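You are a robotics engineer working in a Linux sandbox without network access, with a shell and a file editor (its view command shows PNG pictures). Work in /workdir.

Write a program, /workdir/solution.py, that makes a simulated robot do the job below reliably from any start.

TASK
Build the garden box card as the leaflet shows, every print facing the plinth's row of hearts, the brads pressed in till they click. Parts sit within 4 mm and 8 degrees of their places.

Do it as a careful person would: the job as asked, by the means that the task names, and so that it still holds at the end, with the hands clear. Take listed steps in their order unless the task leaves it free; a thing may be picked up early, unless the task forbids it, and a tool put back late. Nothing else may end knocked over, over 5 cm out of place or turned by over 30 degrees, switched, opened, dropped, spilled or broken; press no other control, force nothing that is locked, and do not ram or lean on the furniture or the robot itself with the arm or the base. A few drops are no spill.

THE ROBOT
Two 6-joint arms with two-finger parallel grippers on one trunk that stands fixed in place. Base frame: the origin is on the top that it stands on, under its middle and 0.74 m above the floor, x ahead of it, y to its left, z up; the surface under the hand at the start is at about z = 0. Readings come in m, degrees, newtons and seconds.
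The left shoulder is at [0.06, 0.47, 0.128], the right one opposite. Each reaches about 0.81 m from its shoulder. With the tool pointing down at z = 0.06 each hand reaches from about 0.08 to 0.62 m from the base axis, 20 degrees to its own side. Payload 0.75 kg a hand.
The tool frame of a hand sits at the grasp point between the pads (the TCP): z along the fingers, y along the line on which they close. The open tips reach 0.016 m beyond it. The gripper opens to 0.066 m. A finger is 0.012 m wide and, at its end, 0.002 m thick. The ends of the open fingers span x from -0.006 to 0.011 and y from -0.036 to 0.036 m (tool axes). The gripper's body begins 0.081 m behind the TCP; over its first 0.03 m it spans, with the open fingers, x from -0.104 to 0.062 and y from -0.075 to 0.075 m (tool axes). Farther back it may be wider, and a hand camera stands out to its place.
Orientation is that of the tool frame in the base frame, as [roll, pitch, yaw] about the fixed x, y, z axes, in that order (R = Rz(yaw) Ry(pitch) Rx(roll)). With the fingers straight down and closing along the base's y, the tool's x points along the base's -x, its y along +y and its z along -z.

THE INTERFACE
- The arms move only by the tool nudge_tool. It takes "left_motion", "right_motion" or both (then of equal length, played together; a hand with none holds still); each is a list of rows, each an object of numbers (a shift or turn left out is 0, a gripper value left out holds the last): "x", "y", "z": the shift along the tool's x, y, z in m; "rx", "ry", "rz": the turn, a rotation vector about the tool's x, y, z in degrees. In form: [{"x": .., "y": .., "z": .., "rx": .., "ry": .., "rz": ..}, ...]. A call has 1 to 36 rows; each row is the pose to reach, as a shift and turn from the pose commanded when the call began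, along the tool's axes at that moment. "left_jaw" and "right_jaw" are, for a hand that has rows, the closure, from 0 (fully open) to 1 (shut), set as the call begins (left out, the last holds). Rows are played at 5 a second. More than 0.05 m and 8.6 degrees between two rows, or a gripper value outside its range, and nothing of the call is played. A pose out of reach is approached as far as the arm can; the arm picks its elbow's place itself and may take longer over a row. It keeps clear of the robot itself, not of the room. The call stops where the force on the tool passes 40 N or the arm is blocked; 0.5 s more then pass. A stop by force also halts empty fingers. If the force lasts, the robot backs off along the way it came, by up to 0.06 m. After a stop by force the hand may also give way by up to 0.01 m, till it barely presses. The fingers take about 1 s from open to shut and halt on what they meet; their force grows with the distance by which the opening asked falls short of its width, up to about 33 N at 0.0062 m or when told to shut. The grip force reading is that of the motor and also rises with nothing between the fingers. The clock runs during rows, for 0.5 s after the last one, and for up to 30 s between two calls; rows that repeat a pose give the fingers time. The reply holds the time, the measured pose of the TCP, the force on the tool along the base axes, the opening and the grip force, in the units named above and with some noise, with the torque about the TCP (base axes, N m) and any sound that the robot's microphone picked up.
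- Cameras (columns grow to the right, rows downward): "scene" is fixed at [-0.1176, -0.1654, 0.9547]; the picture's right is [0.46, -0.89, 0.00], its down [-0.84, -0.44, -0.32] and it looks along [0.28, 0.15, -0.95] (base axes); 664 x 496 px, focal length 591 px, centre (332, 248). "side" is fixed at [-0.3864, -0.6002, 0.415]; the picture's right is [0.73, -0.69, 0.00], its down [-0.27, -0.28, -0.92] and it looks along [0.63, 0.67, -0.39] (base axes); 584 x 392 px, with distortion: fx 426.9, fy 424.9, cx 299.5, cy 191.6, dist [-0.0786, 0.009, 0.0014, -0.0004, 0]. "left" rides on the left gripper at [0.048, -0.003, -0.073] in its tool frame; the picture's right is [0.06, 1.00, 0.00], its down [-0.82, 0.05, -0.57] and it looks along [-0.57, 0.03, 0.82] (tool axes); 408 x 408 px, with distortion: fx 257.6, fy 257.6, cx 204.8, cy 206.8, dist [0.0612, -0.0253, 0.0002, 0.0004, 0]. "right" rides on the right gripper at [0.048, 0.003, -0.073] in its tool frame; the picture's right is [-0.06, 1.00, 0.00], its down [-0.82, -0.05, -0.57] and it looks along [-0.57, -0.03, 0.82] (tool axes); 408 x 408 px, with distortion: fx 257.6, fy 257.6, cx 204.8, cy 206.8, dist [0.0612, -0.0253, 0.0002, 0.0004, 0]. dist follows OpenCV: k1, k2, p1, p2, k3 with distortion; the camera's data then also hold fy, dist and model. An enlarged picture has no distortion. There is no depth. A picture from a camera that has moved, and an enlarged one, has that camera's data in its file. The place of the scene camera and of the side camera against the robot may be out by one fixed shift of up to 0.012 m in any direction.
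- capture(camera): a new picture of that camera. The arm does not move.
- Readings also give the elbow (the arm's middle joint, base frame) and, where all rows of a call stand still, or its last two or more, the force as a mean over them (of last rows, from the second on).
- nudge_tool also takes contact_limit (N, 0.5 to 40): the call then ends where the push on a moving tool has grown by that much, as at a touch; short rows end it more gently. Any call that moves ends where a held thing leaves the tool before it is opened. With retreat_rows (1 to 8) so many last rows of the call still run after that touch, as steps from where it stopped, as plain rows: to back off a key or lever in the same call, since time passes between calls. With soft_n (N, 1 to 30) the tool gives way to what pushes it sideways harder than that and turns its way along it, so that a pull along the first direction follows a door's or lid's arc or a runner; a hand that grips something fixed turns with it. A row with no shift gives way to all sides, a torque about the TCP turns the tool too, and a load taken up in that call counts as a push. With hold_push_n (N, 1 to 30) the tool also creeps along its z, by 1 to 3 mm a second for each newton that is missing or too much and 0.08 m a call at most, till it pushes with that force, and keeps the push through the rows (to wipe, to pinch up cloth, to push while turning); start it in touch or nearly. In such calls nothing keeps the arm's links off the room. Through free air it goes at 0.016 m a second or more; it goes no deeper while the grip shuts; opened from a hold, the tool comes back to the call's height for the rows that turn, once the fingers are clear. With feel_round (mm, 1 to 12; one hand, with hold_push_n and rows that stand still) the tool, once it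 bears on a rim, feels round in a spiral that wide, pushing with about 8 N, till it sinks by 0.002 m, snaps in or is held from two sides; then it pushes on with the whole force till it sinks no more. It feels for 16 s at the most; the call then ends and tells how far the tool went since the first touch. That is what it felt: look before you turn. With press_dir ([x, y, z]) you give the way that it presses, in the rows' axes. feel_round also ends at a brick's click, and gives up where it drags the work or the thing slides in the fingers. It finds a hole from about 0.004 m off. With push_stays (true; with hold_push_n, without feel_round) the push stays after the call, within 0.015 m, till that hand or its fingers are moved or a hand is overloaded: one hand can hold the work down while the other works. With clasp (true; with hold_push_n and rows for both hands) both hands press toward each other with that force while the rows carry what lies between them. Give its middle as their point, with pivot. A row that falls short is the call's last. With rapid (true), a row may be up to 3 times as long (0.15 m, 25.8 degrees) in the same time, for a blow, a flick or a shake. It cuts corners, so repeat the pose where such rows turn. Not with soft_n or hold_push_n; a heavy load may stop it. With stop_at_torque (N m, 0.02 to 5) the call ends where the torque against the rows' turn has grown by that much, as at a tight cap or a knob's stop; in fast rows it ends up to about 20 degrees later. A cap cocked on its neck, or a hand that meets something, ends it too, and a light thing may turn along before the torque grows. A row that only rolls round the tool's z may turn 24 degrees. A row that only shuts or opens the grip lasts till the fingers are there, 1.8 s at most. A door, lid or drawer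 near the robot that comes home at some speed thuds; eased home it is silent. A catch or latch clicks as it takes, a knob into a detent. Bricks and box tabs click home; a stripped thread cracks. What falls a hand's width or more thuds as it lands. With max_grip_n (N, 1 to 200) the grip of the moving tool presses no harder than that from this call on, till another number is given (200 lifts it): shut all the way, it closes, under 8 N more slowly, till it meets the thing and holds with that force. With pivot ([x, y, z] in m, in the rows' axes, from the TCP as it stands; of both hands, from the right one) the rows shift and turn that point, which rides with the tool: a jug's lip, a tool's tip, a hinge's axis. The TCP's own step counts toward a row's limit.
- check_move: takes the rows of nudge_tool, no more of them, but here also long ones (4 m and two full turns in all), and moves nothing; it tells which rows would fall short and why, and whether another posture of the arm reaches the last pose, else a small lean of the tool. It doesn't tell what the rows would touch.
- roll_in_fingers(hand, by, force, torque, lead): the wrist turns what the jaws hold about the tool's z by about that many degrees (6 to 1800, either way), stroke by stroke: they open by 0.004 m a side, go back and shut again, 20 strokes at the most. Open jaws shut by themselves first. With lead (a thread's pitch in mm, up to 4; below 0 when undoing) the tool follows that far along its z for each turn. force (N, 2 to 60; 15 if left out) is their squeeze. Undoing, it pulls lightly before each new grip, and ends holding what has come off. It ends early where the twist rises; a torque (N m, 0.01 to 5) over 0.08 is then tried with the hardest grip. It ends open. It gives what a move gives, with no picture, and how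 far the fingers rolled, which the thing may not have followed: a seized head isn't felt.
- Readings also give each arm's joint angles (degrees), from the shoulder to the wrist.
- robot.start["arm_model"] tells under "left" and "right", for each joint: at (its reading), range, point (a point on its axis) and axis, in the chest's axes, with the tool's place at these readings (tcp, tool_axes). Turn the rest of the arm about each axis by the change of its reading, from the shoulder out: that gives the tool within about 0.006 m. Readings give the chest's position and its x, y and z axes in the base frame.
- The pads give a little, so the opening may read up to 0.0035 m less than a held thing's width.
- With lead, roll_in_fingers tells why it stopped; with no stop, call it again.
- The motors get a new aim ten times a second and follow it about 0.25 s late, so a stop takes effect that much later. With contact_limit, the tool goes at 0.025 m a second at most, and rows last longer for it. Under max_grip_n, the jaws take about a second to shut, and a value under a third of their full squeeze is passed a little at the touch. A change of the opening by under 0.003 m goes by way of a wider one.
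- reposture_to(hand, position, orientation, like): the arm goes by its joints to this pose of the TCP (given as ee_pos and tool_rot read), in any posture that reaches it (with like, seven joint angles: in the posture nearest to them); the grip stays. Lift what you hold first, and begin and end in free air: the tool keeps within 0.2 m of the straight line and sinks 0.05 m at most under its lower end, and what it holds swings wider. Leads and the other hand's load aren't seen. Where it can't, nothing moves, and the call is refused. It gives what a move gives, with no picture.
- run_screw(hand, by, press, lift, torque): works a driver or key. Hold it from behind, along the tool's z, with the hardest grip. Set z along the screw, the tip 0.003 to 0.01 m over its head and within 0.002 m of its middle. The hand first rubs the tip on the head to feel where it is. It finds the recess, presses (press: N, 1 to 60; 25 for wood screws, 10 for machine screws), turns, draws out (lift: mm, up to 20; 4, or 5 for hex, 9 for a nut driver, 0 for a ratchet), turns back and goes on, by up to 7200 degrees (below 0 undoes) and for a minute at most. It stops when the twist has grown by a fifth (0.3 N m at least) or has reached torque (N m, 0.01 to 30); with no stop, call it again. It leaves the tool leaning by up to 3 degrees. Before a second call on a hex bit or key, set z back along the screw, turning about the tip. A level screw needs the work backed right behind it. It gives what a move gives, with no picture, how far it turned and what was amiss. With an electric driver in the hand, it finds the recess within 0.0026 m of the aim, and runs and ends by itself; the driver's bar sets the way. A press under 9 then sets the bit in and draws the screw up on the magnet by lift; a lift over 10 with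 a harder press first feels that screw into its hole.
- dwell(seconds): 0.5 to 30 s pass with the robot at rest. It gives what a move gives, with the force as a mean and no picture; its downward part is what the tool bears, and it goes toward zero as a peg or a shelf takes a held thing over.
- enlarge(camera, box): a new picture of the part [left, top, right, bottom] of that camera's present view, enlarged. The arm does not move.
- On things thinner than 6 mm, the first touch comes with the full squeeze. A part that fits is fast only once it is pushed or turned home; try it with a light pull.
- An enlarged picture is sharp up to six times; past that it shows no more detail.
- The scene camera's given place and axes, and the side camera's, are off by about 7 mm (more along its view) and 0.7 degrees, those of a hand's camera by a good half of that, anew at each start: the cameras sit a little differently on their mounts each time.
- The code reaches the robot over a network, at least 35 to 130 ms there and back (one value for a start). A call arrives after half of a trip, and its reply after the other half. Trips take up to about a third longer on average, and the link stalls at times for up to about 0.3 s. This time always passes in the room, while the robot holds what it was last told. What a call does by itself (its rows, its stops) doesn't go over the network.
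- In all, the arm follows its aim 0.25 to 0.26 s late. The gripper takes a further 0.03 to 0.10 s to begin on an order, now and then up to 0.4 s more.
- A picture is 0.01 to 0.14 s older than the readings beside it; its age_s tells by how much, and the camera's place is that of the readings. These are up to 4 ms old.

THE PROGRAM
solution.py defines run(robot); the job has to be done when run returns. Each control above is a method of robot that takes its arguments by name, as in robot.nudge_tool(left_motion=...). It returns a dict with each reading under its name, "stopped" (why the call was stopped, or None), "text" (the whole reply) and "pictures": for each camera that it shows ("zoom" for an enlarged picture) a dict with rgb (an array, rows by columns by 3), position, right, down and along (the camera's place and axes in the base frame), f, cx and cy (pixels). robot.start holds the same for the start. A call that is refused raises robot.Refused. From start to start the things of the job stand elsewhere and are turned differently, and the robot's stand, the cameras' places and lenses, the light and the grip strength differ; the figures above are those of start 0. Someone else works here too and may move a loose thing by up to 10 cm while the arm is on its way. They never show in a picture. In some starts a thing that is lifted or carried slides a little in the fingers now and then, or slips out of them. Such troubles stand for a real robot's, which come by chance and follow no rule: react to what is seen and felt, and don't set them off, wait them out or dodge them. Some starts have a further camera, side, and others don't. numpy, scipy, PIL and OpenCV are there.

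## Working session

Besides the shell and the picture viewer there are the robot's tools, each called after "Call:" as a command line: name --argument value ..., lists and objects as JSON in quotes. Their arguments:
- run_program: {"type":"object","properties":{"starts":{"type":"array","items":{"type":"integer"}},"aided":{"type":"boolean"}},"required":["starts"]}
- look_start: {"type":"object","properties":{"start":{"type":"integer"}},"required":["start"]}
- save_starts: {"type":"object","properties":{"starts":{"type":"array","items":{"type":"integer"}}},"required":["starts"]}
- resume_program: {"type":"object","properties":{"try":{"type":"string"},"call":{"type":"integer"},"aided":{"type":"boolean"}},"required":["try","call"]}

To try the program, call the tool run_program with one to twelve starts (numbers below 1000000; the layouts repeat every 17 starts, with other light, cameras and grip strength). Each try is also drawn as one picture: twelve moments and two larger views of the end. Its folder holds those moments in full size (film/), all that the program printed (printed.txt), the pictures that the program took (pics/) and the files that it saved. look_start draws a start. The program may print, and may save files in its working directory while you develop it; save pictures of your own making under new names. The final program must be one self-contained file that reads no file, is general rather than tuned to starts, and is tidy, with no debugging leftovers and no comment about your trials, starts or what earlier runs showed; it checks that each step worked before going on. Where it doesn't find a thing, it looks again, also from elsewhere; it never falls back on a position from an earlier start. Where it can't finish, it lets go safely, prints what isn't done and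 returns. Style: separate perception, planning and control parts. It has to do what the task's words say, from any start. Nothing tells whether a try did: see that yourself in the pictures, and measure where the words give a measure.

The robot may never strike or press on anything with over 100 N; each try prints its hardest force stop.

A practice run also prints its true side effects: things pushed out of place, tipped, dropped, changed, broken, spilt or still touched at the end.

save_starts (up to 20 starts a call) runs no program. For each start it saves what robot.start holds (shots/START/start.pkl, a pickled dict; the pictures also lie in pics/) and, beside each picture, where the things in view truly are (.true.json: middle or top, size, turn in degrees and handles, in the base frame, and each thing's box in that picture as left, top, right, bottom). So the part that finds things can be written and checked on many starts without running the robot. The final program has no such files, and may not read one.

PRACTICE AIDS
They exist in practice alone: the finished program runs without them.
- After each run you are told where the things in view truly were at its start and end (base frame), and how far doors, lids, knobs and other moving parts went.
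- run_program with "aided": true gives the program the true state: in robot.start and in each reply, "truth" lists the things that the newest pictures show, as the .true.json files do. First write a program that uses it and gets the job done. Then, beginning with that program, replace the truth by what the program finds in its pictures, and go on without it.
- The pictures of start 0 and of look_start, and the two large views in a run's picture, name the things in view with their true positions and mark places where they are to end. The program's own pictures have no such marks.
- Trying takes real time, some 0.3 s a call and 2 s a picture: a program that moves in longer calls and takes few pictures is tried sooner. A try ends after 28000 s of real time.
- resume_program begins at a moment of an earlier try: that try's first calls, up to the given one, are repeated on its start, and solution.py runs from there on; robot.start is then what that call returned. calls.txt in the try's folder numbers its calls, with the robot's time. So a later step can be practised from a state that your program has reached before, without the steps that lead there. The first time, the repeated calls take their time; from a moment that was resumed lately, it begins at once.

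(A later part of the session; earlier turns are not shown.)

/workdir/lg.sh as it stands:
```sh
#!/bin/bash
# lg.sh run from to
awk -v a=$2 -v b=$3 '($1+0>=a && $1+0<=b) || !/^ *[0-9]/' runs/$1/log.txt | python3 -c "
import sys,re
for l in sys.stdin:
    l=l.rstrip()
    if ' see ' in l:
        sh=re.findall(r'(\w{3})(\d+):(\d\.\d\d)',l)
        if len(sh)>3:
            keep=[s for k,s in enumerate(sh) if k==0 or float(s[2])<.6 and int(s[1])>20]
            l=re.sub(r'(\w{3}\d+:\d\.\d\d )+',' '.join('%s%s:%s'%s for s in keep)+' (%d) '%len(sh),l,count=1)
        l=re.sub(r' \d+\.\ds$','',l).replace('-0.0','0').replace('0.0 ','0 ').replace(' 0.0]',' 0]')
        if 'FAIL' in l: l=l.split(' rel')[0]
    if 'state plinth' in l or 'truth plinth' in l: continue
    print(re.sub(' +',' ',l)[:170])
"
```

```bash
cd /workdir && sed -n 335,382p src/h_job.py && cat src/f4_rescue.py && cat drill3.txt
```

```text
                arm.withdraw(15 * MM)
                world.belief.loosen(plinth, World.SLID * 4)
            self.lookout.see_from(arm, plinth, 110 * DEG, 55 * DEG, 0.21)
        raise Trouble("the plinth does not come to the work place")

    def drag_plinth(self, arm, poses):
        plinth = self.world.plinth
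        grip, level = inv(plinth.pose()) @ arm.hand.pose(), plinth.pose()[2, 3]
        try:
            arm.move([at_height(pose, level) @ grip for pose in poses], 5 * MM, touching=True, hold=2)
        except Interrupted:
            pass
        reached = arm.hand.pose() @ inv(grip)
        plinth.value = flat(*reached[:2, 3], level, heading(reached))

    def lever_out(self, arm):
        """Frees the fingertips, which wedge in the slots: each comes out while the other holds the plinth down."""
        world, start, gap = self.world, arm.hand.pose(), arm.hand.gap
        for sign in (1, -1, 1):
            def rocked(first, second, opening):
                return start @ shift(0, sign * gap / 2, TIP - first * MM) @ turn(x=sign * (second - first) * MM / opening) \
                    @ shift(0, -sign * opening / 2, -TIP)

            wide = gap + 12 * MM
            arm.move([rocked(0, 0, gap)], 3 * MM, gap=gap + 3.5 * MM, touching=True, hold=3)
            arm.move([rocked(0, 6, gap)], 2 * MM, touching=True)
            arm.move([rocked(0, 6, wide)], 2 * MM, gap=wide, touching=True, hold=2)
            arm.move([rocked(0, 1, wide), rocked(9, 1, wide), rocked(14, 14, wide)], 2 * MM, touching=True)
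            world.belief.loosen(world.plinth, World.SLID * 4)
            if world.track(arm.photograph(), world.plinth):
                return arm.withdraw(5 * MM)
        raise Trouble("the plinth does not come off the fingers")

    def make_room(self):
        """Sets aside the brads that lie where the plinth is to go."""
        world, brad = self.world, self.world.brads[0]
        for _ in range(8):
            distances = [norm(spot[:2] - WORK_PLACE[:2, 3]) for spot in world.spots]
            if min(distances, default=1) > WORK_RADIUS:
                return
            if self.lookout.inspect(brad, world.spots.pop(np.argmin(distances))):
                self.take_brad(brad, [])

    # ---- the cards

    def take_card(self, card):
        arm = self.arms["left" if card.name in RACK_SEATS["left"] else "right"]
        self.lookout.see_from(arm, card.parent, 170 * DEG * arm.hand.sign, 58 * DEG, 0.25)
class Pinch(NamedTuple):
    """A way of holding a card: the tool's pose on it, the width between the fingers, and their opening before."""

    grip: np.ndarray
    width: float = 2 * MM
    opening: float = 16 * MM
    plan: CardPlan = None        # if the card can be seated from this grip


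def pinch_cost(card, point):
    """A card that is to be passed on is best held near its middle, but away from the middle of its top."""
    return (norm(point - card.corners().mean(0)) / 0.07) ** 2 + max(0, 0.05 - norm(point - (0, card.top(0), 0))) / 0.01


def face_pinches(card):
    """Pinches of a card's two faces, from any side of its outline, each with a cost."""
    points, normals = map(in_space, along_outline(card.outline, 9 * MM))
    for (point, normal), swing, side, depth in itertools.product(zip(points, normals), (0, 30, -30), (1, -1), (12, 7)):
        inward = rotation(UP * swing * DEG) @ -normal
        tips = rigid(np.c_[np.cross(side * UP, inward), side * UP, inward], point + depth * MM * inward)
        yield pinch_cost(card, point) + (swing / 45) ** 2 + (12 - depth) / 4, Pinch(at_tips(tips))


def edge_pinches(card):
    """Pinches of two opposite edges from one of the faces, for a card that lies flat; each with a cost.

    The fingertips go just beyond the far face, or farther where the card does not rest on anything.
    """
    points = along_outline(card.outline, 0.5 * MM)[0]
    for axis, place in itertools.product((0, 1), np.arange(-65, 117, 4) * MM):
        off = (points[:, 1 - axis] - place) / MM
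        span = points[abs(off) < 6, axis]
        widths = [np.ptp(points[near, axis]) for near in (abs(off - k) < 1 for k in (-4, -2, 0, 2, 4)) if near.any()]
        contacts = sum(width > np.ptp(span) - 0.8 * MM for width in widths)
        if contacts > 1 and 5 * MM < np.ptp(span) < 56 * MM:
            width, middle = np.ptp(span), np.roll([(span.min() + span.max()) / 2, place], axis)
            for face, yaw, tilt, depth in itertools.product((0, np.pi), (0, np.pi), (0, 12, -12, 25, -25), (2, 6)):
                tips = shift(*middle) @ turn(x=face) @ shift(z=(5 * abs(np.sin(tilt * DEG)) - depth) * MM) \
                    @ tool_axes(yaw + (1 - axis) * np.pi / 2, tilt * DEG)
                yield 3 - contacts / 2.5 + pinch_cost(card, np.r_[middle, 0]) + abs(tilt) / 8 + (6 - depth) / 4, \
                    Pinch(at_tips(tips), width, width + 10 * MM)


def all_pinches(planner, card, *others):
    """The pinches from which an arm can seat a card, and, at a higher cost, those of the other kinds."""
    return [(cost, Pinch(plan.grip, plan=plan)) for cost, plan in seatings(planner, card)] \
        + [(cost + 20, pinch) for kind in others for cost, pinch in kind(card.shape)]


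def fallen_pinch(planners, card, missed):
    """Which arm picks a fallen card up, and with what pinch."""
    @cache
    def obstacles(planner, opening):
        return Obstacles(planner.world, planner.hand, opening, [card], alone=True)

    def further(option):
        planner, pinch = option
        tool = card.pose() @ pinch.grip
        tips = apply(tool, (3 * MM, 0, TIP))
        if tool[2, 2] > -0.5 or tips[2] < planner.world.level_at(tips) - 2.5 * MM:
            return np.inf
        postures = planner.postures([tool, tool @ shift(z=-0.03), raised(tool, 0.04)])
        sink = 6 * MM if pinch.width > 2 * MM else 2 * MM
        room = min((obstacles(planner, pinch.opening).clearance(angles, sink) for angles in postures), default=0) / MM
        return np.inf if room < 1.2 else planner.mean_strain(postures) + max(0, 5 - room) + 2 * misses(tool, missed)

    best = cheapest([(cost, (planner, pinch)) for planner in planners
                     for cost, pinch in all_pinches(planner, card, face_pinches, edge_pinches)], further)[1]
    if best is None:
        raise Unreachable("the " + card.name + " lies where it cannot be taken")
    return best[0].hand.side, best[1]


class HandOver:
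    """Where one arm holds a card out (`posture`), and the `pinch` with which the other one takes it."""

    PLACES = ((0.22, 0.02, 0.26), (0.17, 0.02, 0.31), (0.27, 0.02, 0.33))

    def __init__(self, giver, taker, card):
        self.giver, self.taker, self.card, self.postures = giver, taker, card, {}
        self.giving_hand = Boxes([(inv(card.value), piece.min(0), piece.max(0))
                                  for wider in (0, 10 * MM) for piece in hand_slices(giver.hand.gap + wider)])
        self.taking_hand = np.vstack([hull_points(piece, 6 * MM) for piece in hand_hulls(Pinch._field_defaults["opening"])])
        self.pinch = cheapest(all_pinches(taker, card, face_pinches), self.cost)[1]
        if self.pinch is None:
            raise Unreachable("the " + card.name + " cannot be passed from hand to hand")
        self.posture = self.postures[id(self.pinch)]

    def cost(self, pinch):
        room = min(self.giving_hand.distances(apply(pinch.grip @ shift(z=-back), self.taking_hand)).min()
                   for back in (0, 0.02, 0.04)) / MM
        if room < 5:
            return np.inf
        cost, postures = cheapest(self.meetings(pinch.grip), lambda postures: self.crowding(pinch, *postures))
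        self.postures[id(pinch)] = postures and postures[0]
        return cost + max(0, 11 - room) / 2

    def meetings(self, grip):
        """Postures of both arms with the hands pointing down toward each other, each pair with a cost."""
        giving, taking = inv(self.card.value)[:3, 2], grip[:3, 2]
        up, left = -unit(giving + taking), unit(taking - giving) * self.giver.hand.sign
        into = inv(rigid(np.c_[np.cross(left, up), left, up], (inv(self.card.value) + grip)[:3, 3] / 2))
        for place, roll, pitch, yaw in itertools.product(self.PLACES, (0, 20, -20), (0, -25), (0, 30, -30)):
            pose = shift(*place) @ turn(z=yaw * DEG) @ turn(y=pitch * DEG) @ turn(x=roll * DEG) @ into
            postures = self.giver.postures([pose @ inv(self.card.value) @ shift(z=-back) for back in (0, 0.04)]) \
                + self.taker.postures([pose @ grip @ shift(z=-back) for back in (0, 0.04)])
            if len(postures) == 4:
                yield 2 * self.giver.mean_strain(postures) + (abs(roll) + abs(pitch) + abs(yaw)) / 100, postures[::2]

    def crowding(self, pinch, giving, taking):
        world = self.giver.world
        room = min(Obstacles(world, self.giver.hand, alone=True).clearance(giving) - 15 * MM,
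                   Obstacles(world, self.taker.hand, pinch.opening, [self.card], giving).clearance(taking))
        return 0 if room > 4 * MM else np.inf
import random
RND=random.Random(int(time.time()*1000)+os.getpid())
Dev.drop=False
_travel=Arm.travel
def travel(s,angles,gap=None):
    load=s.world.load(s.hand.tool)
    if Dev.drop and load:
        Dev.drop=False; path=s.plan.route(angles,s.hand.gap); k=RND.randrange(0,len(path))
        if k: s.follow(path[:k],hold=0,touching=True)
        s.follow(path[k:k+2],s.hand.gap+6*MM,hold=1,touching=True); say('DROPPED',load[0].name,k,len(path),mm(load[0].pose()[:3,3]))
        raise Interrupted(s,'the held thing left the tool')
    _travel(s,angles,gap)
Arm.travel=travel
def STEPS(B):
    W=B.world
    def maybe(name,step,p):
        Dev.drop=planned=RND.random()<p
        try:
            step()
            if planned: print('recovered',name)
        except Trouble as e:
            say(traceback.format_exc()); print('NOT recovered' if planned else 'FAILED',name,e); B.let_go()
            if name not in W.cards or name in WALLS: raise
    for name,step in B.steps():
        p=P_DROP.get(name,P_DROP.get('card') if name in W.cards else P_DROP.get('brad') if 'brad' in name else 0)
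        yield name,(lambda name=name,step=step,p=p:maybe(name,step,p))
        if name==LAST: return
```

```bash
cd /workdir && cat src/g_control.py dev.py
```

```text
# ======================================================================================
# Control
# ======================================================================================


class Slack:
    """By how much each joint trails its command: a sag, plus friction against its last motion."""

    def __init__(self):
        self.state = np.radians([(0, 0.2), (-0.65, 0.55), (-0.5, 0.45), (0, 0.15), (0, 0.2), (0, 0.2)])
        self.scale = np.radians([0.06, 0.25, 0.25, 0.08, 0.08, 0.08])
        self.covariance = np.eye(2) * np.square(self.scale)[:, None, None]

    def lead(self, directions):
        return self.state[:, 0] + directions * self.state[:, 1]

    def learn(self, directions, trailing, travel):
        drift = np.square(self.scale * min(1.0, 0.15 + travel))
        self.covariance += drift[:, None, None] * np.diag([1, 0.15])
        for k in np.flatnonzero(abs(directions) == 1):
            row = np.array([1, directions[k]])
            gain = self.covariance[k] @ row / (row @ self.covariance[k] @ row + (0.06 * DEG) ** 2)
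            self.state[k] += gain * np.clip(trailing[k] - row @ self.state[k], -0.6 * DEG, 0.6 * DEG)
            self.covariance[k] -= np.outer(gain, row @ self.covariance[k])
        self.state[:, 1] = np.clip(self.state[:, 1], 0.05 * DEG, 1.0 * DEG)


class Interrupted(Trouble):
    """The robot stopped a motion by itself."""

    def __init__(self, arm, reason):
        super().__init__("the " + arm.side + " arm stopped: " + reason)
        self.arm, self.slipped = arm, "left the tool" in reason


class Arm:
    """Moves one arm and takes pictures with its camera."""

    def __init__(self, robot, world, side):
        self.robot, self.world, self.side = robot, world, side
        self.hand = world.hands[side]
        self.plan = Planner(world, self.hand)
        self.slack = Slack()
        self.other = None        # the other arm
        self.aim = None          # the posture that was last commanded

    def receive(self, reply):
        for hand in self.world.hands.values():
            hand.read(reply)
        return self.world.listen(reply)

    def take_over(self):
        """Commands the present posture outright, so that later rows start from a known pose."""
        self.aim = self.hand.angles + self.slack.lead(0)
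        pose = self.hand.kinematics.forward(self.aim)[0]
        self.receive(self.robot.reposture_to(
            hand=self.side, position=pose[:3, 3].tolist(), like=np.insert(np.degrees(self.aim), 2, 0).tolist(),
            orientation=Rotation.from_matrix(pose[:3, :3]).as_euler("xyz", degrees=True).tolist()))

    def send(self, aims, gap=None, **options):
        """Plays commanded postures as rows, with more rows in between where two are too far apart."""
        def pose(angles):
            return self.hand.kinematics.forward(angles)[0]

        if self.aim is None:
            self.take_over()
        rows = []
        for a, b in zip([self.aim] + aims, aims):
            move = pose_twist(inv(pose(a)) @ pose(b))
            rows += list(np.linspace(a, b, int(max(norm(move[:3]) / 0.044, norm(move[3:]) / (7.8 * DEG))) + 2)[1:])
        if gap is not None:
            options[self.side + "_jaw"] = float(np.clip(1 - gap / MAX_GAP, 0, 1))
        while rows:
            origin = inv(pose(self.aim))
            moves = [pose_twist(origin @ pose(angles)) / np.repeat((1, DEG), 3) for angles in rows[:36]]
            motion = [dict(zip(("x", "y", "z", "rx", "ry", "rz"), move.tolist())) for move in moves]
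            reply = self.receive(self.robot.nudge_tool(**{self.side + "_motion": motion}, **options))
            if reply["stopped"]:
                self.aim = None
                raise Interrupted(self, reply["stopped"])
            self.aim, rows = rows[len(motion) - 1], rows[36:]
            if self.hand.empty and self.world.load(self.hand.tool):
                raise Interrupted(self, "the held thing has left the tool")

    def follow(self, path, gap=None, hold=1, touching=False, **options):
        """Goes through postures, leading each joint by its slack; learns the slack in free air."""
        start = self.hand.angles
        directions = np.clip(np.diff([start] + path, axis=0) / (0.03 * DEG), -1, 1)
        aims = [angles + self.slack.lead(direction) for angles, direction in zip(path, directions)]
        self.send(aims + aims[-1:] * hold, gap, **options)
        if not touching:
            self.slack.learn(directions[-1], aims[-1] - self.hand.angles, norm(path[-1] - start))

    def move(self, poses, step=0.01, **options):
        self.follow(self.plan.line(poses, step), **options)

    def travel(self, angles, gap=None):
        """Goes to a posture by a free route; the fingers open on the way only if they have room."""
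        widest = max(self.hand.gap, gap or 0)
        if gap is None or Obstacles(self.world, self.hand, widest).clearance(self.hand.angles) > 8 * MM:
            self.follow(self.plan.route(angles, widest), gap)
        else:
            self.follow(self.plan.route(angles, self.hand.gap))
            self.set_gap(gap)

    def park(self):
        """Takes the hand out of the way, high up on its own side."""
        sign = self.hand.sign
        angles = self.plan.solve(shift(0.24, 0.27 * sign, 0.27) @ tool_axes(100 * DEG * sign, 10 * DEG))
        if abs(angles - self.hand.angles).max() > 4 * DEG:
            self.travel(angles)

    def approach(self, pose, gap, height):
        """Travels to the given height above a pose, coming down the last part on a straight line."""
        angles = self.plan.solve(self.plan.clear_above(pose, gap or self.hand.gap, height), leeway=Planner.LEEWAY)
        try:
            self.travel(angles, gap)
        except Unreachable:
            if self.world.load(self.other.hand.tool):
                raise
            self.other.park()
            self.travel(angles, gap)
        self.move([raised(pose, height)])

    def withdraw(self, height, step=4 * MM):
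        """Rises slowly out of touch, and on until the hand can travel freely."""
        self.move([raised(self.hand.pose(), height)], step, touching=True, hold=0)
        self.move([self.plan.clear_above(self.hand.pose(), self.hand.gap, 0.01)], 8 * MM, hold=0)

    def visit(self, target, azimuth, elevation, distance, other_postures=(), count=3):
        """Goes to one viewing posture after another, and pauses at each."""
        for angles in itertools.islice(self.plan.views(target, azimuth, elevation, distance, other_postures), count):
            try:
                if abs(angles - self.hand.angles).max() > 2 * DEG or self.hand.gap < MAX_GAP - 2 * MM:
                    self.travel(angles, MAX_GAP)
            except Unreachable:
                continue
            yield True

    def misfit(self, goal, points, axes):
        """How far points of the tool are from where the goal puts them, along the given axes."""
        return (apply(self.hand.pose(), points) - apply(goal, points)) @ axes

    def settle(self, goal, tolerance, points=((0, 0, TIP),), axes=np.eye(3), tries=8):
        """Corrects until the points are within the tolerance (mm), or the tries are used up."""
        for count in range(tries):
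            if (abs(self.misfit(goal, points, axes)) < np.multiply(tolerance, MM * (1 + 0.08 * count))).all():
                return
            self.move([goal], 0.01, hold=0)

    def push(self, goal):
        """Goes down into a tight place. The arm gives way outward there, so it aims a little toward its shoulder."""
        inward = unit(self.hand.kinematics.points[1, :2] - goal[:2, 3])
        self.move([shift(*inward * 1.2 * MM) @ goal], 1.5 * MM, touching=True)

    def sink(self, goal, tolerance):
        """Goes down to a pose against light resistance, pushing on while the hand stays too high."""
        extra = 0.0
        for _ in range(3):
            self.move([raised(goal, -extra)], 1.5 * MM, touching=True)
            high = self.hand.pose()[2, 3] - goal[2, 3]
            if high < tolerance:
                return
            extra += min(high, 2 * MM) * 0.7

    def dip(self, depth):
        """Lowers the tool by the shoulder alone. At the shoulder's height it then comes down without drifting."""
        reach = norm((self.hand.pose()[:3, 3] - self.hand.kinematics.points[1])[:2])
        goal, aim = self.hand.angles[1] + depth / reach, self.aim.copy()
        aim[1] = goal + self.slack.lead(1)[1]
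        for _ in range(2):
            self.send(list(np.linspace(self.aim, aim, 6)[1:]))
            short = goal - self.hand.angles[1]
            if short * reach < 1.5 * MM:
                return
            aim[1] += min(short, 3 * MM / reach)

    def set_gap(self, gap, rows=4, **options):
        """Opens or shuts the fingers with the joints relaxed, and returns the opening reached."""
        for _ in range(3):
            before = self.hand.gap
            self.send([self.hand.angles + self.slack.lead(0)] * rows, gap, **options)
            if abs(self.hand.gap - gap) < 1 * MM or abs(self.hand.gap - before) < 0.3 * MM:
                break
        return self.hand.gap

    def photograph(self, points=None, margin=12 * MM):
        """A picture of the hand's camera, enlarged on the given points."""
        return photograph(self.robot, self.world, self.hand.camera, points, margin)


def photograph(robot, world, camera, points=None, margin=12 * MM):
    lens = robot.start["pictures"][camera.name]
    size = np.array(lens["rgb"].shape[1::-1], float)
    low, high = np.zeros(2), size
    if points is not None:
        local = apply(inv(camera.pose()), points)
        depth = np.maximum(local[:, 2:], 0.02)
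        pixels = local[:, :2] / depth * lens["f"] + (lens["cx"], lens["cy"])
        border = margin * lens["f"] / depth
        low, high = np.clip((pixels - border).min(0), 0, size), np.clip((pixels + border).max(0), 0, size)
    extent = size * np.clip(((high - low) / size).max(), 1 / 5, 1)
    corner = np.clip((low + high - extent) / 2, 0, size - extent)
    box = np.clip(np.r_[corner, corner + extent], 0, np.r_[size, size])
    data = world.listen(robot.enlarge(camera=camera.name, box=box.tolist()))["pictures"]["zoom"]
    if camera.name in world.hands:
        hand = world.hands[camera.name]
        hand.note(camera_pose(data) @ inv(hand.mount), hand.angles)
    return Picture(data, camera)


import pickle, time, traceback, os, copy
def fname(f): return getattr(f, 'name', None) or 'joints ' + str(f.rows.start)
def dump_state(B):
    W = B.world
    return dict(frames=[(fname(f), fname(f.parent) if getattr(f, 'parent', None) else None, f.value.copy()) for f in W.belief.frames],
                cov=W.belief.covariance.copy(), hands={s: (h.joints.reading.copy(), h.gap) for s, h in W.hands.items()},
                arms={s: (a.aim, a.slack.state.copy(), a.slack.covariance.copy()) for s, a in B.arms.items()},
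                plans={c.name: p._asdict() for c, p in B.plans.items() if isinstance(p, tuple)},
                brads=[b.shape is not None for b in W.brads], spots=list(W.spots))
def load_state(B, S):
    W = B.world; by = {fname(f): f for f in W.belief.frames}; n = len(W.belief.covariance); idx = []; src = []
    for k, (name, parent, value) in enumerate(S['frames']):
        if name not in by: continue
        f = by[name]; f.value = value.copy(); idx += list(range(f.rows.start, f.rows.stop)); src += list(range(6 * k, 6 * k + 6))
        if hasattr(f, 'parent'): f.parent = by[parent] if parent else None
    W.belief.covariance[np.ix_(idx, idx)] = S['cov'][np.ix_(src, src)]
    for s, h in W.hands.items(): h.joints.reading, h.gap = S['hands'][s]
    for s, a in B.arms.items(): a.aim, a.slack.state, a.slack.covariance = S['arms'][s]
    for name, d in S['plans'].items():
        if 'early' in d: B.plans[by[name]] = CardPlan(**d)
    for b, has in zip(W.brads, S.get('brads') or []): b.shape = brad_shape() if has else None
    W.spots = list(S.get('spots', []))
    W.update_slots()
def overlay(M, pic, things, hands, scale=1.5, gamma=.75):
    e = Edges(pic, things, *M.surroundings(pic, hands)); im = cv2.resize(((pic.rgb[..., ::-1] / 255.) ** gamma * 255).astype(np.uint8), None, fx=scale, fy=scale, interpolation=cv2.INTER_CUBIC)
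    if len(e.pixels) == 0: return im
    pl, st = pic.edges_across(e.pixels, e.normals, e.dark, 7); hit = ((abs(pl) < 1.3) & (st > .4)).any(1)
    for p, h in zip(e.pixels, hit): cv2.circle(im, tuple(np.round(((p + .5) * scale - .5) * 8).astype(int).tolist()), 6, (0, 255, 0) if h else (0, 0, 255), -1, cv2.LINE_AA, 3)
    return im
def tw(t): return '[' + ' '.join('%.1f' % v for v in np.asarray(t) / np.repeat((MM, DEG), 3)) + ']'
def mm(t): return '[' + ' '.join('%.1f' % (v / MM) for v in np.ravel(t)) + ']'
class Dev: B = None; calls = 0; t = 0.; last = None; truth = {}; out = None; n = 0; quiet = False; step = ''
def say(*a):
    if Dev.out is None: Dev.out = open('log.txt', 'w')
    print('%4d' % Dev.calls, *a, file=Dev.out, flush=True)
class Proxy:
    def __init__(s, r, start=None): s.r = r; s.start = start or r.start; s.Refused = r.Refused
    def __getattr__(s, k):
        def call(**kw):
            rep = getattr(s.r, k)(**kw); Dev.calls += 1; Dev.t = rep.get('time_s', Dev.t)
            if 'left_force' in rep: Dev.last = rep
            if rep.get('truth'): Dev.truth = rep['truth']
            if rep.get('stopped'): say('STOPPED', rep['stopped'])
            for l in rep['text'].split('\n'):
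                if any(w in l for w in ('sound', 'heard', 'click', 'thud')): say('SOUND', l[:200])
            if Dev.calls < 12: say(k, rep['text'][:600].replace('\n', ' | ')) if k == 'enlarge' and Dev.n == 0 else None
            return rep
        return call
_confirm = World.confirm; _match = Matcher.match; _search = World.search
def match(s, *a):
    Dev.res = _match(s, *a); return Dev.res
Matcher.match = match
def confirm(s, picture, things, needed=0.6, least=20, hidden=True):
    S = dump_state(Dev.B); f = things[0]; c0 = picture.camera.pose(); p0 = f.pose(); v0 = f.value.copy(); t = time.time()
    r = _confirm(s, picture, things, needed, least, hidden); Dev.n += 1
    rel = pose_twist(inv(inv(c0) @ p0) @ inv(picture.camera.pose()) @ f.pose())
    say('  see', Dev.n, picture.camera.name, '->', f.name, 'OK' if r else 'FAIL', ' '.join('%s%d:%.2f' % (t_.name[:3], n, sh) for t_, (n, sh) in zip(things, Dev.res) if n), 'rel', tw(rel), 'own', tw(pose_twist(inv(v0) @ f.value)), '%.1fs' % (time.time() - t))
    if not Dev.quiet:
        cv2.imwrite('o%03d.jpg' % Dev.n, overlay(s.matcher, picture, things, s.hands.values() if hidden else []), [cv2.IMWRITE_JPEG_QUALITY, 88])
        pickle.dump(dict(S=S, rgb=cv2.imencode('.png', picture.rgb)[1], f=picture.focal, c=picture.centre + .5, cam=picture.camera.name, things=[t_.name for t_ in things]), open('s%03d.pkl' % Dev.n, 'wb'))
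    return r
World.confirm = confirm
_settle = Arm.settle
def settle(s, goal, tolerance, points=((0, 0, TIP),), axes=np.eye(3), tries=8):
    c = Dev.calls; e0 = s.misfit(goal, points, axes); _settle(s, goal, tolerance, points, axes, tries)
    say('  settle', s.side, Dev.calls - c, mm(e0), '->', mm(s.misfit(goal, points, axes)))
Arm.settle = settle
_move = Arm.move
def move(s, poses, step=0.01, **o):
    _move(s, poses, step, **o)
    if o.get('touching'): say('  touch', s.side, 'err', mm(s.misfit(poses[-1], ((0, 0, TIP),), np.eye(3))), 'F', Dev.last[s.side + '_force'], 'gap', Dev.last[s.side + '_finger_gap'])
Arm.move = move
_gap = Arm.set_gap
def set_gap(s, gap, *a, **o):
    g = _gap(s, gap, *a, **o); say('  gap', s.side, mm(gap), mm(g), Dev.last[s.side + '_gripper_force']); return g
Arm.set_gap = set_gap
_se = Builder.offset
def offset(s, part, *a):
    e = _se(s, part, *a); say('  offset', part.name, tw(e)); return e
Builder.offset = offset
_rh = Builder.roof_heights
def roof_heights(s):
    h = _rh(s); W = s.world
    say('  roof', mm(apply(inv(W.plinth.pose() @ ROOF_ON_WALLS) @ W.roof.pose(), ROOF_SLOTS) - ROOF_SLOTS), 'tabs', mm([apply(W.cards[n].value, (0, .114, 0))[:2] for n in WALLS] - ROOF_SLOTS[:, :2])); return h
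Builder.roof_heights = roof_heights
_bp = BradPlan.__init__
def bp(P, *a):
    t = time.time(); _bp(P, *a)
    say('  bradplan', P.side, 'angle', P.angle, 'at', mm(P.source[:3, 3]), 'axis', P.source[:3, 2].round(2), 'hole %d spin %d' % (P.seat[0, 3] / MM, heading(P.seat) / DEG) if P.seat is not None else 'REST ' + mm(P.rest[:3, 3]) + str(P.rest[:3, 2].round(2)), '%.1fs' % (time.time() - t))
BradPlan.__init__ = bp
_sb = sight_brad
def sight_brad(world, picture, spot):
    S = _sb(world, picture, spot); best = {}
    if S:
        for k in np.argsort(-S.scores): best.setdefault(round(S.ATTITUDES[k][0] / DEG), (round(S.ATTITUDES[k][1] / DEG), round(float(S.scores[k]), 3)))
    say('  sight', picture.camera.name, mm(spot), best); cv2.imwrite('b%03d.png' % Dev.calls, picture.rgb[..., ::-1]); return S
_ns = World.note_spots
def note_spots(s, spots):
    _ns(s, spots); say('  spots', *map(mm, spots), 'all', len(s.spots))
World.note_spots = note_spots
_lf = Builder.look_for
def look_for(s, thing):
    say('LOST', thing.name); _lf(s, thing)
Builder.look_for = look_for
def gs(grip): return mm(apply(grip, (.003, 0, TIP))) + ' z' + str(grip[:3, 2].round(2)) + ' y' + str(grip[:3, 1].round(1))
_cp = card_plan
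def card_plan(planner, card):
    t = time.time(); s = _cp(planner, card); say('  plan', card.name, planner.hand.side, gs(s.grip), 'early', s.early, '%.1fs' % (time.time() - t)); return s
_fp = fallen_pinch
def fallen_pinch(planners, card, missed):
    say('  fallen', card.name, mm(card.pose()[:3, 3]), 'up', card.pose()[:3, 1].round(2), 'normal', card.pose()[:3, 2].round(2), [(t['centre'], t['yaw'], t.get('tilt')) for t in Dev.truth if card.name.split()[0] in t['name']], mm(apply(card.pose(), card.shape.corners().mean(0))))
    t = time.time(); side, p = _fp(planners, card, missed); say('  pinch', side, gs(p.grip), mm(p.width), bool(p.plan), '%.1fs' % (time.time() - t)); return side, p
_ho = HandOver.__init__
def ho(s, *a):
    t = time.time(); _ho(s, *a); say('  handover to', s.taker.hand.side, gs(s.pinch.grip), bool(s.pinch.plan), np.degrees(s.posture).round(), '%.1fs' % (time.time() - t))
HandOver.__init__ = ho
_sp = shows_print
def shows_print(*a):
    r = _sp(*a); say('  print', r); return r
_bo = Builder.back_off
def back_off(s, arm, slipped):
    say('BACKOFF', arm.side, slipped, [p.name for p in s.world.load(arm.hand.tool)]); _bo(s, arm, slipped)
Builder.back_off = back_off
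def status(B):
    W = B.world; P = W.plinth.pose()
    say('  state plinth', mm(P[:3, 3]), np.degrees(heading(P)).round(1), *['%s %s %s' % (k, np.degrees(h.joints.value).round(1), tw(pose_twist(h.tool.value))) for k, h in W.hands.items()])
    for t in Dev.truth:
        if t['name'] == 'slotted plinth': say('  truth plinth', t['centre'], t['yaw'])
def run(robot):
    start = None
    if RESUME:
        start = pickle.load(open(RESUME[0] + '/start.pkl', 'rb')); S = pickle.load(open(RESUME[0] + '/' + RESUME[1], 'rb')); Dev.calls = S['calls']
    R = Proxy(robot, start); pickle.dump({k: v for k, v in R.start.items()}, open('start.pkl', 'wb'))
    Dev.B = B = Builder(R); steps = list(STEPS(B) if STEPS else B.steps()); first = 0
    if RESUME: load_state(B, S); first = [n for n, _ in steps].index(S['next'] if len(RESUME) < 3 else RESUME[2])
    t0 = time.time(); done = []
    for index, (name, step) in list(enumerate(steps))[first:]:
        S = dump_state(B); S.update(calls=Dev.calls, next=name); pickle.dump(S, open('ck_%s.pkl' % name.replace(' ', '_'), 'wb'))
        say('==', name, 'sim', round(Dev.t), 'real', round(time.time() - t0)); Dev.step = name
        try: step(); status(B)
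        except Exception as e:
            say(traceback.format_exc()); print('FAILED', name, repr(e)); B.let_go(); break
    S = dump_state(B); S.update(calls=Dev.calls, next=''); pickle.dump(S, open('ck_end.pkl', 'wb'))
    print('end', Dev.calls, round(Dev.t), round(time.time() - t0))
RESUME = None; STEPS = None
_follow = Arm.follow
def follow(s, path, gap=None, hold=1, touching=False, **o):
    q0 = s.hand.angles.copy(); st = s.slack.state.copy(); a0 = s.aim; _follow(s, path, gap, hold, touching, **o)
    with open('joints.pkl', 'ab') as f: pickle.dump(dict(call=Dev.calls, side=s.side, q0=q0, path=np.array(path), a0=a0, aim=s.aim, q=s.hand.angles.copy(), state=st, hold=hold, touching=touching, gap=gap), f)
Arm.follow = follow
```

```bash
cd /workdir && grep -E "==|DROPPED|fallen|pinch|handover|BACKOFF|LOST|Trouble|Unreach|Lost|SOUND|gap" runs/025_start31/log.txt | awk '/== pink/,/== orange/' | cut -c1-230 | head -70
```

```text
 274 == pink flower sim 517 real 723
 276   gap right [66.0] [65.9] 0.0
 286   gap right [0.0] [1.5] 28.1
 287   touch right err [-0.2 0.7 1.0] F [0.6, 1.4, -1.9] gap 0.0015
 292 SOUND heard: thud
 292 DROPPED pink flower 9 19 [222.2 -30.9 155.7]
 292 BACKOFF right True ['pink flower']
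 293   touch right err [0.2 0.2 -2.1] F [-0.9, -2.7, -1.5] gap 0.0072
 307   fallen pink flower [254.9 -89.5 1.0] up [1.   0.01 0.  ] normal [-0. -0.  1.] [([0.273, -0.091, 0.001], -89.0, 90), ([0.295, -0.349, 0.009], 140.0, 0)] [275.9 -89.3 1.0]
 307   pinch right [0.1 11.0 -2.0] z[ 0. -0. -1.] y[ 1. -0.  0.] [7.4] False 0.8s
 315   gap right [0.0] [5.9] 28.2
 316   touch right err [-0.5 -0.1 -3.5] F [0.1, 0.9, -2.7] gap 0.0059
 318   handover to left [0.0 39.0 0.0] z[ 0. -1. -0.] y[ 0.  0. -1.] True [ 64.   1.  96.  26.  46. 138.] 2.0s
 324 LOST pink flower
 325   handover to left [0.0 39.0 0.0] z[ 0. -1. -0.] y[ 0.  0. -1.] True [ 64.   1.  96.  26.  46. 138.] 2.1s
 330 LOST pink flower
 331   handover to left [0.0 39.0 0.0] z[ 0. -1. -0.] y[ 0.  0. -1.] True [ 64.   1.  96.  26.  46. 138.] 2.1s
 336 LOST pink flower
 337   handover to left [0.0 39.0 0.0] z[ 0. -1. -0.] y[ 0.  0. -1.] True [ 64.   1.  96.  26.  46. 138.] 2.0s
 342 LOST pink flower
 343   handover to left [0.0 39.0 0.0] z[ 0. -1. -0.] y[ 0.  0. -1.] True [ 64.   1.  96.  26.  46. 138.] 2.2s
 348 LOST pink flower
 349   handover to left [0.0 39.0 0.0] z[ 0. -1. -0.] y[ 0.  0. -1.] True [ 64.   1.  96.  26.  46. 138.] 1.4s
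    self.pinch_card(taker, card, meeting.pinch)
  File "solution.py", line 2447, in pinch_card
    self.grasp(arm, card, pinch.grip, pinch.opening, pinch.width, -(card.pose() @ pinch.grip)[:3, 2])
    raise Lost(thing)
<run_path>.Lost: the pink flower is not where it was
 357   gap left [24.3] [24.3] 0.0
 358   touch left err [1.3 -0.1 -1.6] F [-0.4, 1.5, -1.3] gap 0.0243
 360   touch right err [-1.3 -1.1 -3.8] F [0.8, 1.1, -2.4] gap 0.0059
 365   touch right err [0.2 1.5 1.1] F [-0.1, 1.1, 1.3] gap 0.0059
 366   gap right [13.9] [13.9] 0.1
 367   touch right err [-0.7 -0.9 -2.9] F [0.6, 0.3, -2.9] gap 0.0139
 370 == orange flower sim 738 real 943
```

```bash
cd /workdir && for s in 27 31 22 18; do echo "#### $s"; grep -E "==|DROPPED|  fallen|  pinch|handover|BACKOFF|LOST|^[A-Za-z_.]*(Trouble|Unreach|Lost)" runs/025_start$s/log.txt | cut -c1-120 | awk '{ if ($2=="==") printf "\n%s %s %s: ", $1,$3,$4; else if ($2=="pinch") printf "P(%s,w%s) ", $3, $(NF-2); else if ($2=="LOST") printf "L "; else if ($2=="fallen") printf "F "; else printf "%s ", $2 }'; echo; done
```

```text
#### 27

0 finding the: 
9 calibrating the: 
20 calibrating the: 
31 turning the: 
116 sky sim: 
145 tree sim: 
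176 cloud sim: DROPPED BACKOFF F P(right,w[7.0]) handover L handover L handover L handover L handover 
305 sun sim: 
335 hill sim: DROPPED BACKOFF F = 
375 pink flower: 
409 orange flower: 
440 butterfly sim: 
469 red flower: 
496 meadow sim: 
506 banner sim: DROPPED BACKOFF F P(left,w[18.0]) handover L handover 
#### 31

0 finding the: 
9 calibrating the: 
20 calibrating the: 
32 turning the: 
76 sky sim: 
108 tree sim: 
136 cloud sim: 
163 sun sim: 
195 hill sim: DROPPED BACKOFF F P(left,w[54.0]) handover 
274 pink flower: DROPPED BACKOFF F P(right,w[7.4]) handover L handover L handover L handover L handover L handover 
370 orange flower: DROPPED BACKOFF F P(right,w[12.0]) handover L handover 
454 butterfly sim: 
487 red flower: DROPPED BACKOFF F P(right,w[7.4]) handover L handover L handover L handover L handover L handover 
593 meadow sim: DROPPED BACKOFF F P(left,w[2.0]) 
693 banner sim: DROPPED BACKOFF F P(left,w[18.0]) handover 
#### 22

0 finding the: 
9 calibrating the: 
20 calibrating the: 
31 turning the: 
70 sky sim: 
98 tree sim: 
154 cloud sim: DROPPED BACKOFF F P(right,w[7.0]) handover handover L handover L handover L handover L handover L handover 
326 sun sim: 
355 hill sim: DROPPED BACKOFF F = 
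396 pink flower: DROPPED BACKOFF F P(left,w[12.0]) handover L handover L handover L handover L handover L handover 
488 orange flower: 
529 butterfly sim: 
560 red flower: 
593 meadow sim: DROPPED BACKOFF F P(left,w[26.0]) handover 
677 banner sim: 
#### 18

0 finding the: 
9 calibrating the: 
20 calibrating the: 
31 turning the: 
58 sky sim: 
90 tree sim: 
120 cloud sim: 
150 sun sim: 
180 hill sim: DROPPED BACKOFF F P(left,w[54.0]) handover L handover L handover 
274 pink flower: 
304 orange flower: DROPPED BACKOFF F P(right,w[7.0]) L F P(right,w[7.4]) handover L handover L handover L handover BACKOFF arm.side, 
429 butterfly sim: DROPPED BACKOFF 
603 red flower: DROPPED BACKOFF F P(right,w[12.0]) L F P(right,w[7.4]) handover L handover L handover 
710 meadow sim: DROPPED BACKOFF F P(left,w[26.0]) handover 
905 banner sim: 
```

```bash
cd /workdir && ./lg.sh 025_start31 314 337 | cut -c1-220
```

```text
 315 gap right [0.0] [5.9] 28.2
 316 touch right err [-0.5 -0.1 -3.5] F [0.1, 0.9, -2.7] gap 0.0059
 318 see 117 right -> pink flower OK pin56:1.00 rel [-0.1 -2.9 -0.2 0.6 0 -0.3] own [-0.1 -2.9 -0.2 0.6 0 -0.3]
 318 offset pink flower [205.9 16.4 -64.0 -88.9 -0.8 -0.9]
 318 handover to left [0.0 39.0 0.0] z[ 0. -1. -0.] y[ 0. 0. -1.] True [ 64. 1. 96. 26. 46. 138.] 2.0s
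 321 see 118 right -> pink flower OK pin55:0.98 rel [0 0 0 0 0 0] own [0 0 0 0 0 0]
 324 see 119 left -> pink flower FAIL pin45:0.47
 324 see 120 left -> pink flower FAIL pin46:0.46
 324 see 121 left -> pink flower FAIL pin72:0.50
 324 LOST pink flower
 325 handover to left [0.0 39.0 0.0] z[ 0. -1. -0.] y[ 0. 0. -1.] True [ 64. 1. 96. 26. 46. 138.] 2.1s
 327 see 122 right -> pink flower OK pin55:0.96 rel [0 0 0 0 -0.1 0] own [0 0 0 0 -0.1 0]
 330 see 123 left -> pink flower FAIL pin45:0.40
 330 see 124 left -> pink flower FAIL pin72:0.49
 330 see 125 left -> pink flower FAIL pin68:0.47
 330 LOST pink flower
 331 handover to left [0.0 39.0 0.0] z[ 0. -1. -0.] y[ 0. 0. -1.] True [ 64. 1. 96. 26. 46. 138.] 2.1s
 333 see 126 right -> pink flower OK pin55:0.93 rel [0 0 0 0 0 0] own [0 0 0 0 0 0]
 336 see 127 left -> pink flower FAIL pin45:0.42
 336 see 128 left -> pink flower FAIL pin75:0.57
 336 see 129 left -> pink flower FAIL pin71:0.62
 336 LOST pink flower
 337 handover to left [0.0 39.0 0.0] z[ 0. -1. -0.] y[ 0. 0. -1.] True [ 64. 1. 96. 26. 46. 138.] 2.0s
 File "solution.py", line 2914, in maybe
 step()
 ~~~~^^
 File "solution.py", line 2722, in <lambda>
 yield name, lambda name=name: self.insist(self.build_card, world.cards[name])
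 ~~~~~~~~~~~^^^^^^^^^^^^^^^^^^^^^^^^^^^^^^^^^^^^
 File "solution.py", line 2313, in insist
 return step(*arguments)
 File "solution.py", line 2539, in build_card
 self.hand_over(self.arms[hand.side], card)
 ~~~~~~~~~~~~~~^^^^^^^^^^^^^^^^^^^^^^^^^^^^
 File "solution.py", line 2470, in hand_over
 self.pinch_card(taker, card, meeting.pinch)
 ~~~~~~~~~~~~~~~^^^^^^^^^^^^^^^^^^^^^^^^^^^^
 File "solution.py", line 2447, in pinch_card
 self.grasp(arm, card, pinch.grip, pinch.opening, pinch.width, -(card.pose() @ pinch.grip)[:3, 2])
 ~~~~~~~~~~^^^^^^^^^^^^^^^^^^^^^^^^^^^^^^^^^^^^^^^^^^^^^^^^^^^^^^^^^^^^^^^^^^^^^^^^^^^^^^^^^^^^^^^
 File "solution.py", line 2354, in grasp
 self.lookout.see(arm, part)
 ~~~~~~~~~~~~~~~~^^^^^^^^^^^
 File "solution.py", line 2133, in see
 raise Lost(thing)
<run_path>.Lost: the pink flower is not where it was

 File "solution.py", line 2914, in maybe
 step()
 ~~~~^^
 File "solution.py", line 2722, in <lambda>
 yield name, lambda name=name: self.insist(self.build_card, world.cards[name])
 ~~~~~~~~~~~^^^^^^^^^^^^^^^^^^^^^^^^^^^^^^^^^^^^
 File "solution.py", line 2313, in insist
 return step(*arguments)
 File "solution.py", line 2539, in build_card
 self.hand_over(self.arms[hand.side], card)
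 ~~~~~~~~~~~~~~^^^^^^^^^^^^^^^^^^^^^^^^^^^^
 File "solution.py", line 2470, in hand_over
 self.pinch_card(taker, card, meeting.pinch)
 ~~~~~~~~~~~~~~~^^^^^^^^^^^^^^^^^^^^^^^^^^^^
 File "solution.py", line 2447, in pinch_card
 self.grasp(arm, card, pinch.grip, pinch.opening, pinch.width, -(card.pose() @ pinch.grip)[:3, 2])
 ~~~~~~~~~~^^^^^^^^^^^^^^^^^^^^^^^^^^^^^^^^^^^^^^^^^^^^^^^^^^^^^^^^^^^^^^^^^^^^^^^^^^^^^^^^^^^^^^^
 File "solution.py", line 2354, in grasp
 self.lookout.see(arm, part)
 ~~~~~~~~~~~~~~~~^^^^^^^^^^^
 File "solution.py", line 2133, in see
 raise Lost(thing)
<run_path>.Lost: the red flower is not where it was
```

```bash
cd /workdir && cat src/d_world.py
```

```text
class Hand:
    """What is known of one arm: its joint errors, where its tool and camera are, and its opening."""

    PLAY = spread(0.25, 0.08)      # what the joint errors do not explain; it changes as the arm travels

    def __init__(self, belief, start, side):
        self.side, self.sign = side, 1 if side == "left" else -1
        self.kinematics = Kinematics(start, side)
        self.joints = Joints(belief, self.kinematics)
        self.tool = Frame(belief, side + " hand", self.joints, np.eye(4), self.PLAY)
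        self.mount = inv(self.reported_pose(start)) @ camera_pose(start["pictures"][side])
        self.camera = Frame(belief, side, self.tool, self.mount, spread((2.5, 3, 4.5), 0.3))
        self.fingertips = Frame(belief, side + " fingertips", self.tool, np.eye(4), spread(0.2, 0.1))
        self.gap = MAX_GAP
        self.read(start)

    def reported_pose(self, reply):
        axes = Rotation.from_euler("xyz", reply[self.side + "_tool_rot"], degrees=True).as_matrix()
        return rigid(axes, reply[self.side + "_ee_pos"])

    def read(self, reply):
        self.gap = reply[self.side + "_finger_gap"]
        self.note(self.reported_pose(reply), np.radians(reply[self.side + "_joint angles"])[Kinematics.MOVING])

    def note(self, reported_pose, angles):
        angles = self.kinematics.refine(reported_pose, angles, 0.8)
        if self.joints.reading is not None:
            keep = np.exp(-max(0.0, norm(angles - self.joints.reading) - 1 * DEG) / (25 * DEG))
            self.tool.value = twist_pose(pose_twist(self.tool.value) * keep)
            self.tool.belief.forget(self.tool, self.PLAY, keep)
        self.joints.reading = angles

    @property
    def angles(self):
        return self.joints.reading

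    @property
    def empty(self):
        return self.gap < 0.5 * MM

    def pose(self, angles=None):
        angles = self.angles if angles is None else angles
        return self.kinematics.forward(angles + self.joints.value)[0] @ self.tool.value

    def hulls(self):
        """Convex pieces of the hand and the arm in the base frame, the two fingers first."""
        pose, _, joints = self.kinematics.forward(self.angles + self.joints.value)
        cube = block(*[(-0.028, 0.028)] * 3)
        return [apply(pose, piece) for piece in hand_hulls(self.gap)] \
            + [np.r_[joints[a] + cube, joints[b] + cube] for a, b in ((1, 2), (2, 4))]


def camera_pose(data):
    return rigid(Rotation.from_matrix(np.c_[data["right"], data["down"], data["along"]]).as_matrix(), data["position"])


class World:
    """The robot's picture of the table. Poses start from a rough idea of the bench and are then seen."""

    SLID = spread((1, 1, 0), (0, 0, 0.5))                   # a board that may have been touched
    MOVED = spread((35, 35, 0), (0, 0, 4))                  # a board that has to be looked for
    STANDING = spread((0.4, 0.2, 0.2), (1.2, 0.2, 0.3))     # a card in a slot

    def __init__(self, start):
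        self.belief = belief = Belief()
        self.matcher = Matcher(belief)
        self.hands = {side: Hand(belief, start, side) for side in ("left", "right")}
        self.fixed_cameras = {name: Frame(belief, name, None, camera_pose(data), spread(7, 0.7))
                              for name, data in start["pictures"].items() if name not in self.hands}
        level = spread((0, 0, 0.3), (0.05, 0.05, 0))
        self.plinth = Frame(belief, "plinth", None, flat(0.2, 0.03, BOARD_TOP, -90 * DEG), self.MOVED + level)
        self.racks, self.cards = {}, {}
        for side, y in (("left", 0.27), ("right", -0.25)):
            rack = Frame(belief, side + " rack", None, flat(0.145, y, BOARD_TOP, -90 * DEG), self.MOVED * 0.6 + level)
            self.racks[side] = rack
            for name, pose in RACK_SEATS[side].items():
                self.cards[name] = Frame(belief, name, rack, pose, self.STANDING, CARDS[name])
        self.roof = Frame(belief, "roof", self.racks["right"], ROOF_ON_RACK, spread((1, 1, 0.3), (0.2, 0.2, 0.5)),
                          roof_shape())
        self.easel = Frame(belief, "easel", None, flat(0.33, 0.03, 0, -90 * DEG), spread((35, 18, 0), (0, 0, 3.5)),
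                           Shape(rectangle(0, 75, 420, 150)))
        self.leaflet = Frame(belief, "leaflet", self.easel, turn(x=60 * DEG) @ shift(y=0.149), spread(2, 0.8),
                             leaflet_shape())
        self.brads = [Frame(belief, "brad %d" % number, None, np.eye(4), spread(0, 0)) for number in (1, 2, 3)]
        self.spots = []          # where loose brads seem to lie
        self.clicks = 0          # how many have been heard
        self.update_slots()

    def listen(self, reply):
        self.clicks += any(word in reply["text"].partition("heard")[2] for word in ("snap", "click"))
        return reply

    def load(self, parent):
        """The things that stand on a board or are held by a tool."""
        return [f for f in self.belief.frames if getattr(f, "parent", None) is parent
                and f.shape is not None and f.shape.outline is not None]

    def with_load(self, frame):
        return [frame] + [thing for part in self.load(frame) for thing in self.with_load(part)]

    def update_slots(self):
        self.plinth.shape = plinth_shape([thing.name for thing in self.load(self.plinth)])
        for side, rack in self.racks.items():
            rack.shape = rack_shape(side, [thing.name for thing in self.load(rack)])

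    def attach(self, thing, parent, pose, sigma):
        thing.attach(parent, pose, sigma)
        self.update_slots()

    def holder(self, thing):
        return next((hand for hand in self.hands.values() if thing.parent is hand.tool), None)

    @staticmethod
    def swing(thing):
        """Small things are turned more easily than large ones."""
        return max(1.0, 0.06 / np.ptp(thing.shape.corners(), axis=0).max())

    def play(self, thing):
        """How far a touch may move a thing: in the fingers, or on what bears it."""
        if self.holder(thing):
            return in_plane(thing.value[1, :3], 1, 1.5 * self.swing(thing))
        return in_plane(thing.pose()[2, :3], 1, 0.5 * self.swing(thing))

    def allow_move(self, thing, factor):
        """Widens the spread of a thing that does not show where it was; in the fingers it slides, swings and tips."""
        if self.holder(thing):
            sigma = spread((0.5, 0, 0.8), (0.25, 1.1 * self.swing(thing), 0.1))
            self.belief.loosen(thing, sigma * factor, inv(thing.value) @ shift(z=TIP))
        else:
            self.belief.loosen(thing, self.play(thing) * factor)

    def touched(self, *things):
        for thing in things:
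            self.belief.loosen(thing, self.play(thing))

    def pinched(self, thing, hand, grip):
        """Notes that the fingers have centred a thing between them; `grip` is their planned pose on it."""
        closing = grip[:3, 1]
        slip = pose_twist(grip @ inv(hand.pose()) @ thing.pose())
        slip = np.r_[slip[:3] - closing * (slip[:3] @ closing), closing * (slip[3:] @ closing)]
        self.attach(thing, hand.tool, inv(grip) @ twist_pose(slip), spread(0.2, 0.45))
        self.belief.loosen(thing, self.play(thing) * np.repeat((1.5, 0.7), 3))

    @property
    def boards(self):
        return self.plinth, *self.racks.values()

    @staticmethod
    def over(board, places, margin=0.0):
        return (abs(apply(inv(board.pose()), places)[..., :2]) < board.shape.outline.max(0) + margin).all(-1)

    def level_at(self, places):
        """The height of the table or of the board at each place."""
        return np.max([board.pose()[2, 3] * self.over(board, places) for board in self.boards], axis=0)

    def confirm(self, picture, things, needed=0.6, least=20, hidden=True):
        """Fits the things to the picture and keeps the result if enough of their edges are there.

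        Returns the share of matched edge points, or zero with the belief left as it was.
        """
        before = self.belief.snapshot()
        offsets = [hand.joints.value.copy() for hand in self.hands.values()]
        results = self.matcher.match(picture, things, self.hands.values() if hidden else [])
        count = sum(points for points, _ in results)
        share = sum(points * share for points, share in results) / max(count, 1)
        if count < least or share < needed:
            self.belief.restore(before)
            return 0.0
        for hand, offset in zip(self.hands.values(), offsets):
            self.belief.loosen(hand.joints, np.full(6, 0.05 * norm(hand.joints.value - offset)))
        return share

    def track(self, picture, frame, factors=(0, 3, 12)):
        """Confirms a frame with its load, allowing for a larger move at each further attempt."""
        before = best = self.belief.snapshot()
        best_share = 0.0
        for factor in factors:
            self.allow_move(frame, factor)
            share = self.confirm(picture, self.with_load(frame), max(0.65 if factor else 0.5, best_share + 0.08))
            if share:
                best_share, best = share, self.belief.snapshot()
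            self.belief.restore(before)
            if best_share > (0.72 if self.holder(frame) else 0.6):
                break
        self.belief.restore(best)
        return best_share > 0

    def track_sway(self, picture):
        """Measures anew how far the side walls lean in their slots, and how far the roof has gone with them."""
        for thing in self.load(self.plinth):
            if thing is self.roof or thing.name in WALLS:
                home, axis, sigma = (ROOF_ON_WALLS, 0, 4 * MM) if thing is self.roof else (PLINTH_SEATS[thing.name], 3, 2 * DEG)
                before, free = self.belief.snapshot(), np.arange(6) == axis
                thing.value = home @ twist_pose(pose_twist(inv(home) @ thing.value) * ~free)
                self.belief.loosen(thing, sigma * free)
                if not self.confirm(picture, self.with_load(thing), 0.7):
                    self.belief.restore(before)

    def search(self, picture, frame, yaws):
        """Looks for a board in a wide picture, turned by any of the given angles."""
        things, before = self.with_load(frame), self.belief.snapshot()
        best_share, best = 0.0, before
        for pose in self.matcher.sweep(picture, frame, things, self.hands.values(), yaws)[:4]:
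            frame.value = pose
            share = self.confirm(picture, things, 0.62, 80)
            if share > best_share:
                best_share, best = share, self.belief.snapshot()
            self.belief.restore(before)
            if share > 0.85:
                break
        self.belief.restore(best)
        return best_share > 0

    def note_spots(self, spots):
        self.spots = spots + [old for old in self.spots if all(norm(old - new) > 20 * MM for new in spots)]

    def adopt_brad(self, brad, sighting, scores):
        """Gives a brad the pose that explains its sightings best, if its edges are there."""
        pose = sighting.poses[scores.argmax()]
        brad.shape = brad_shape()
        brad.attach(None, pose, in_plane(pose[2, :3], 2, 6) + spread(0.4, 1))
        if self.confirm(sighting.picture, [brad], 0.7):
            self.spots = [spot for spot in self.spots if norm(spot[:2] - brad.pose()[:2, 3]) > 18 * MM]
            return True
        brad.shape = None
        return False

    def lose(self, part):
        """Forgets how a part lies, but for the spot under its last known place."""
        place = part.pose()[:3, 3]
        self.attach(part, None, at_height(part.pose(), -1), spread(0, 0))
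        if part in self.brads:
            self.spots.insert(0, np.r_[place[:2], self.level_at(place) + 11 * MM])
            part.shape = None

    def lay_flat(self, part):
        """If a fallen part seems to lie level on the table or a board, takes that to be exactly so."""
        pose, points = part.pose(), apply(part.pose(), part.shape.rows[:, :3])
        middle = apply(pose, part.shape.corners().mean(0))
        height = self.level_at(middle) + np.ptp(part.shape.heights) / 2
        if abs(points[:, 2] - height).max() < 3.5 * MM:
            levelling = turn(*np.cross(pose[:3, 2], UP) * np.sign(pose[2, 2]))
            self.attach(part, None, shift(*middle[:2], height) @ levelling @ shift(*-middle) @ pose,
                        spread((0.7, 0.7, 0.3), (0.3, 0.3, 1)))

    def turn_over(self, part):
        self.attach(part, None, part.pose() @ shift(z=part.shape.heights.sum()) @ turn(y=np.pi), spread(0.7, 1))
```

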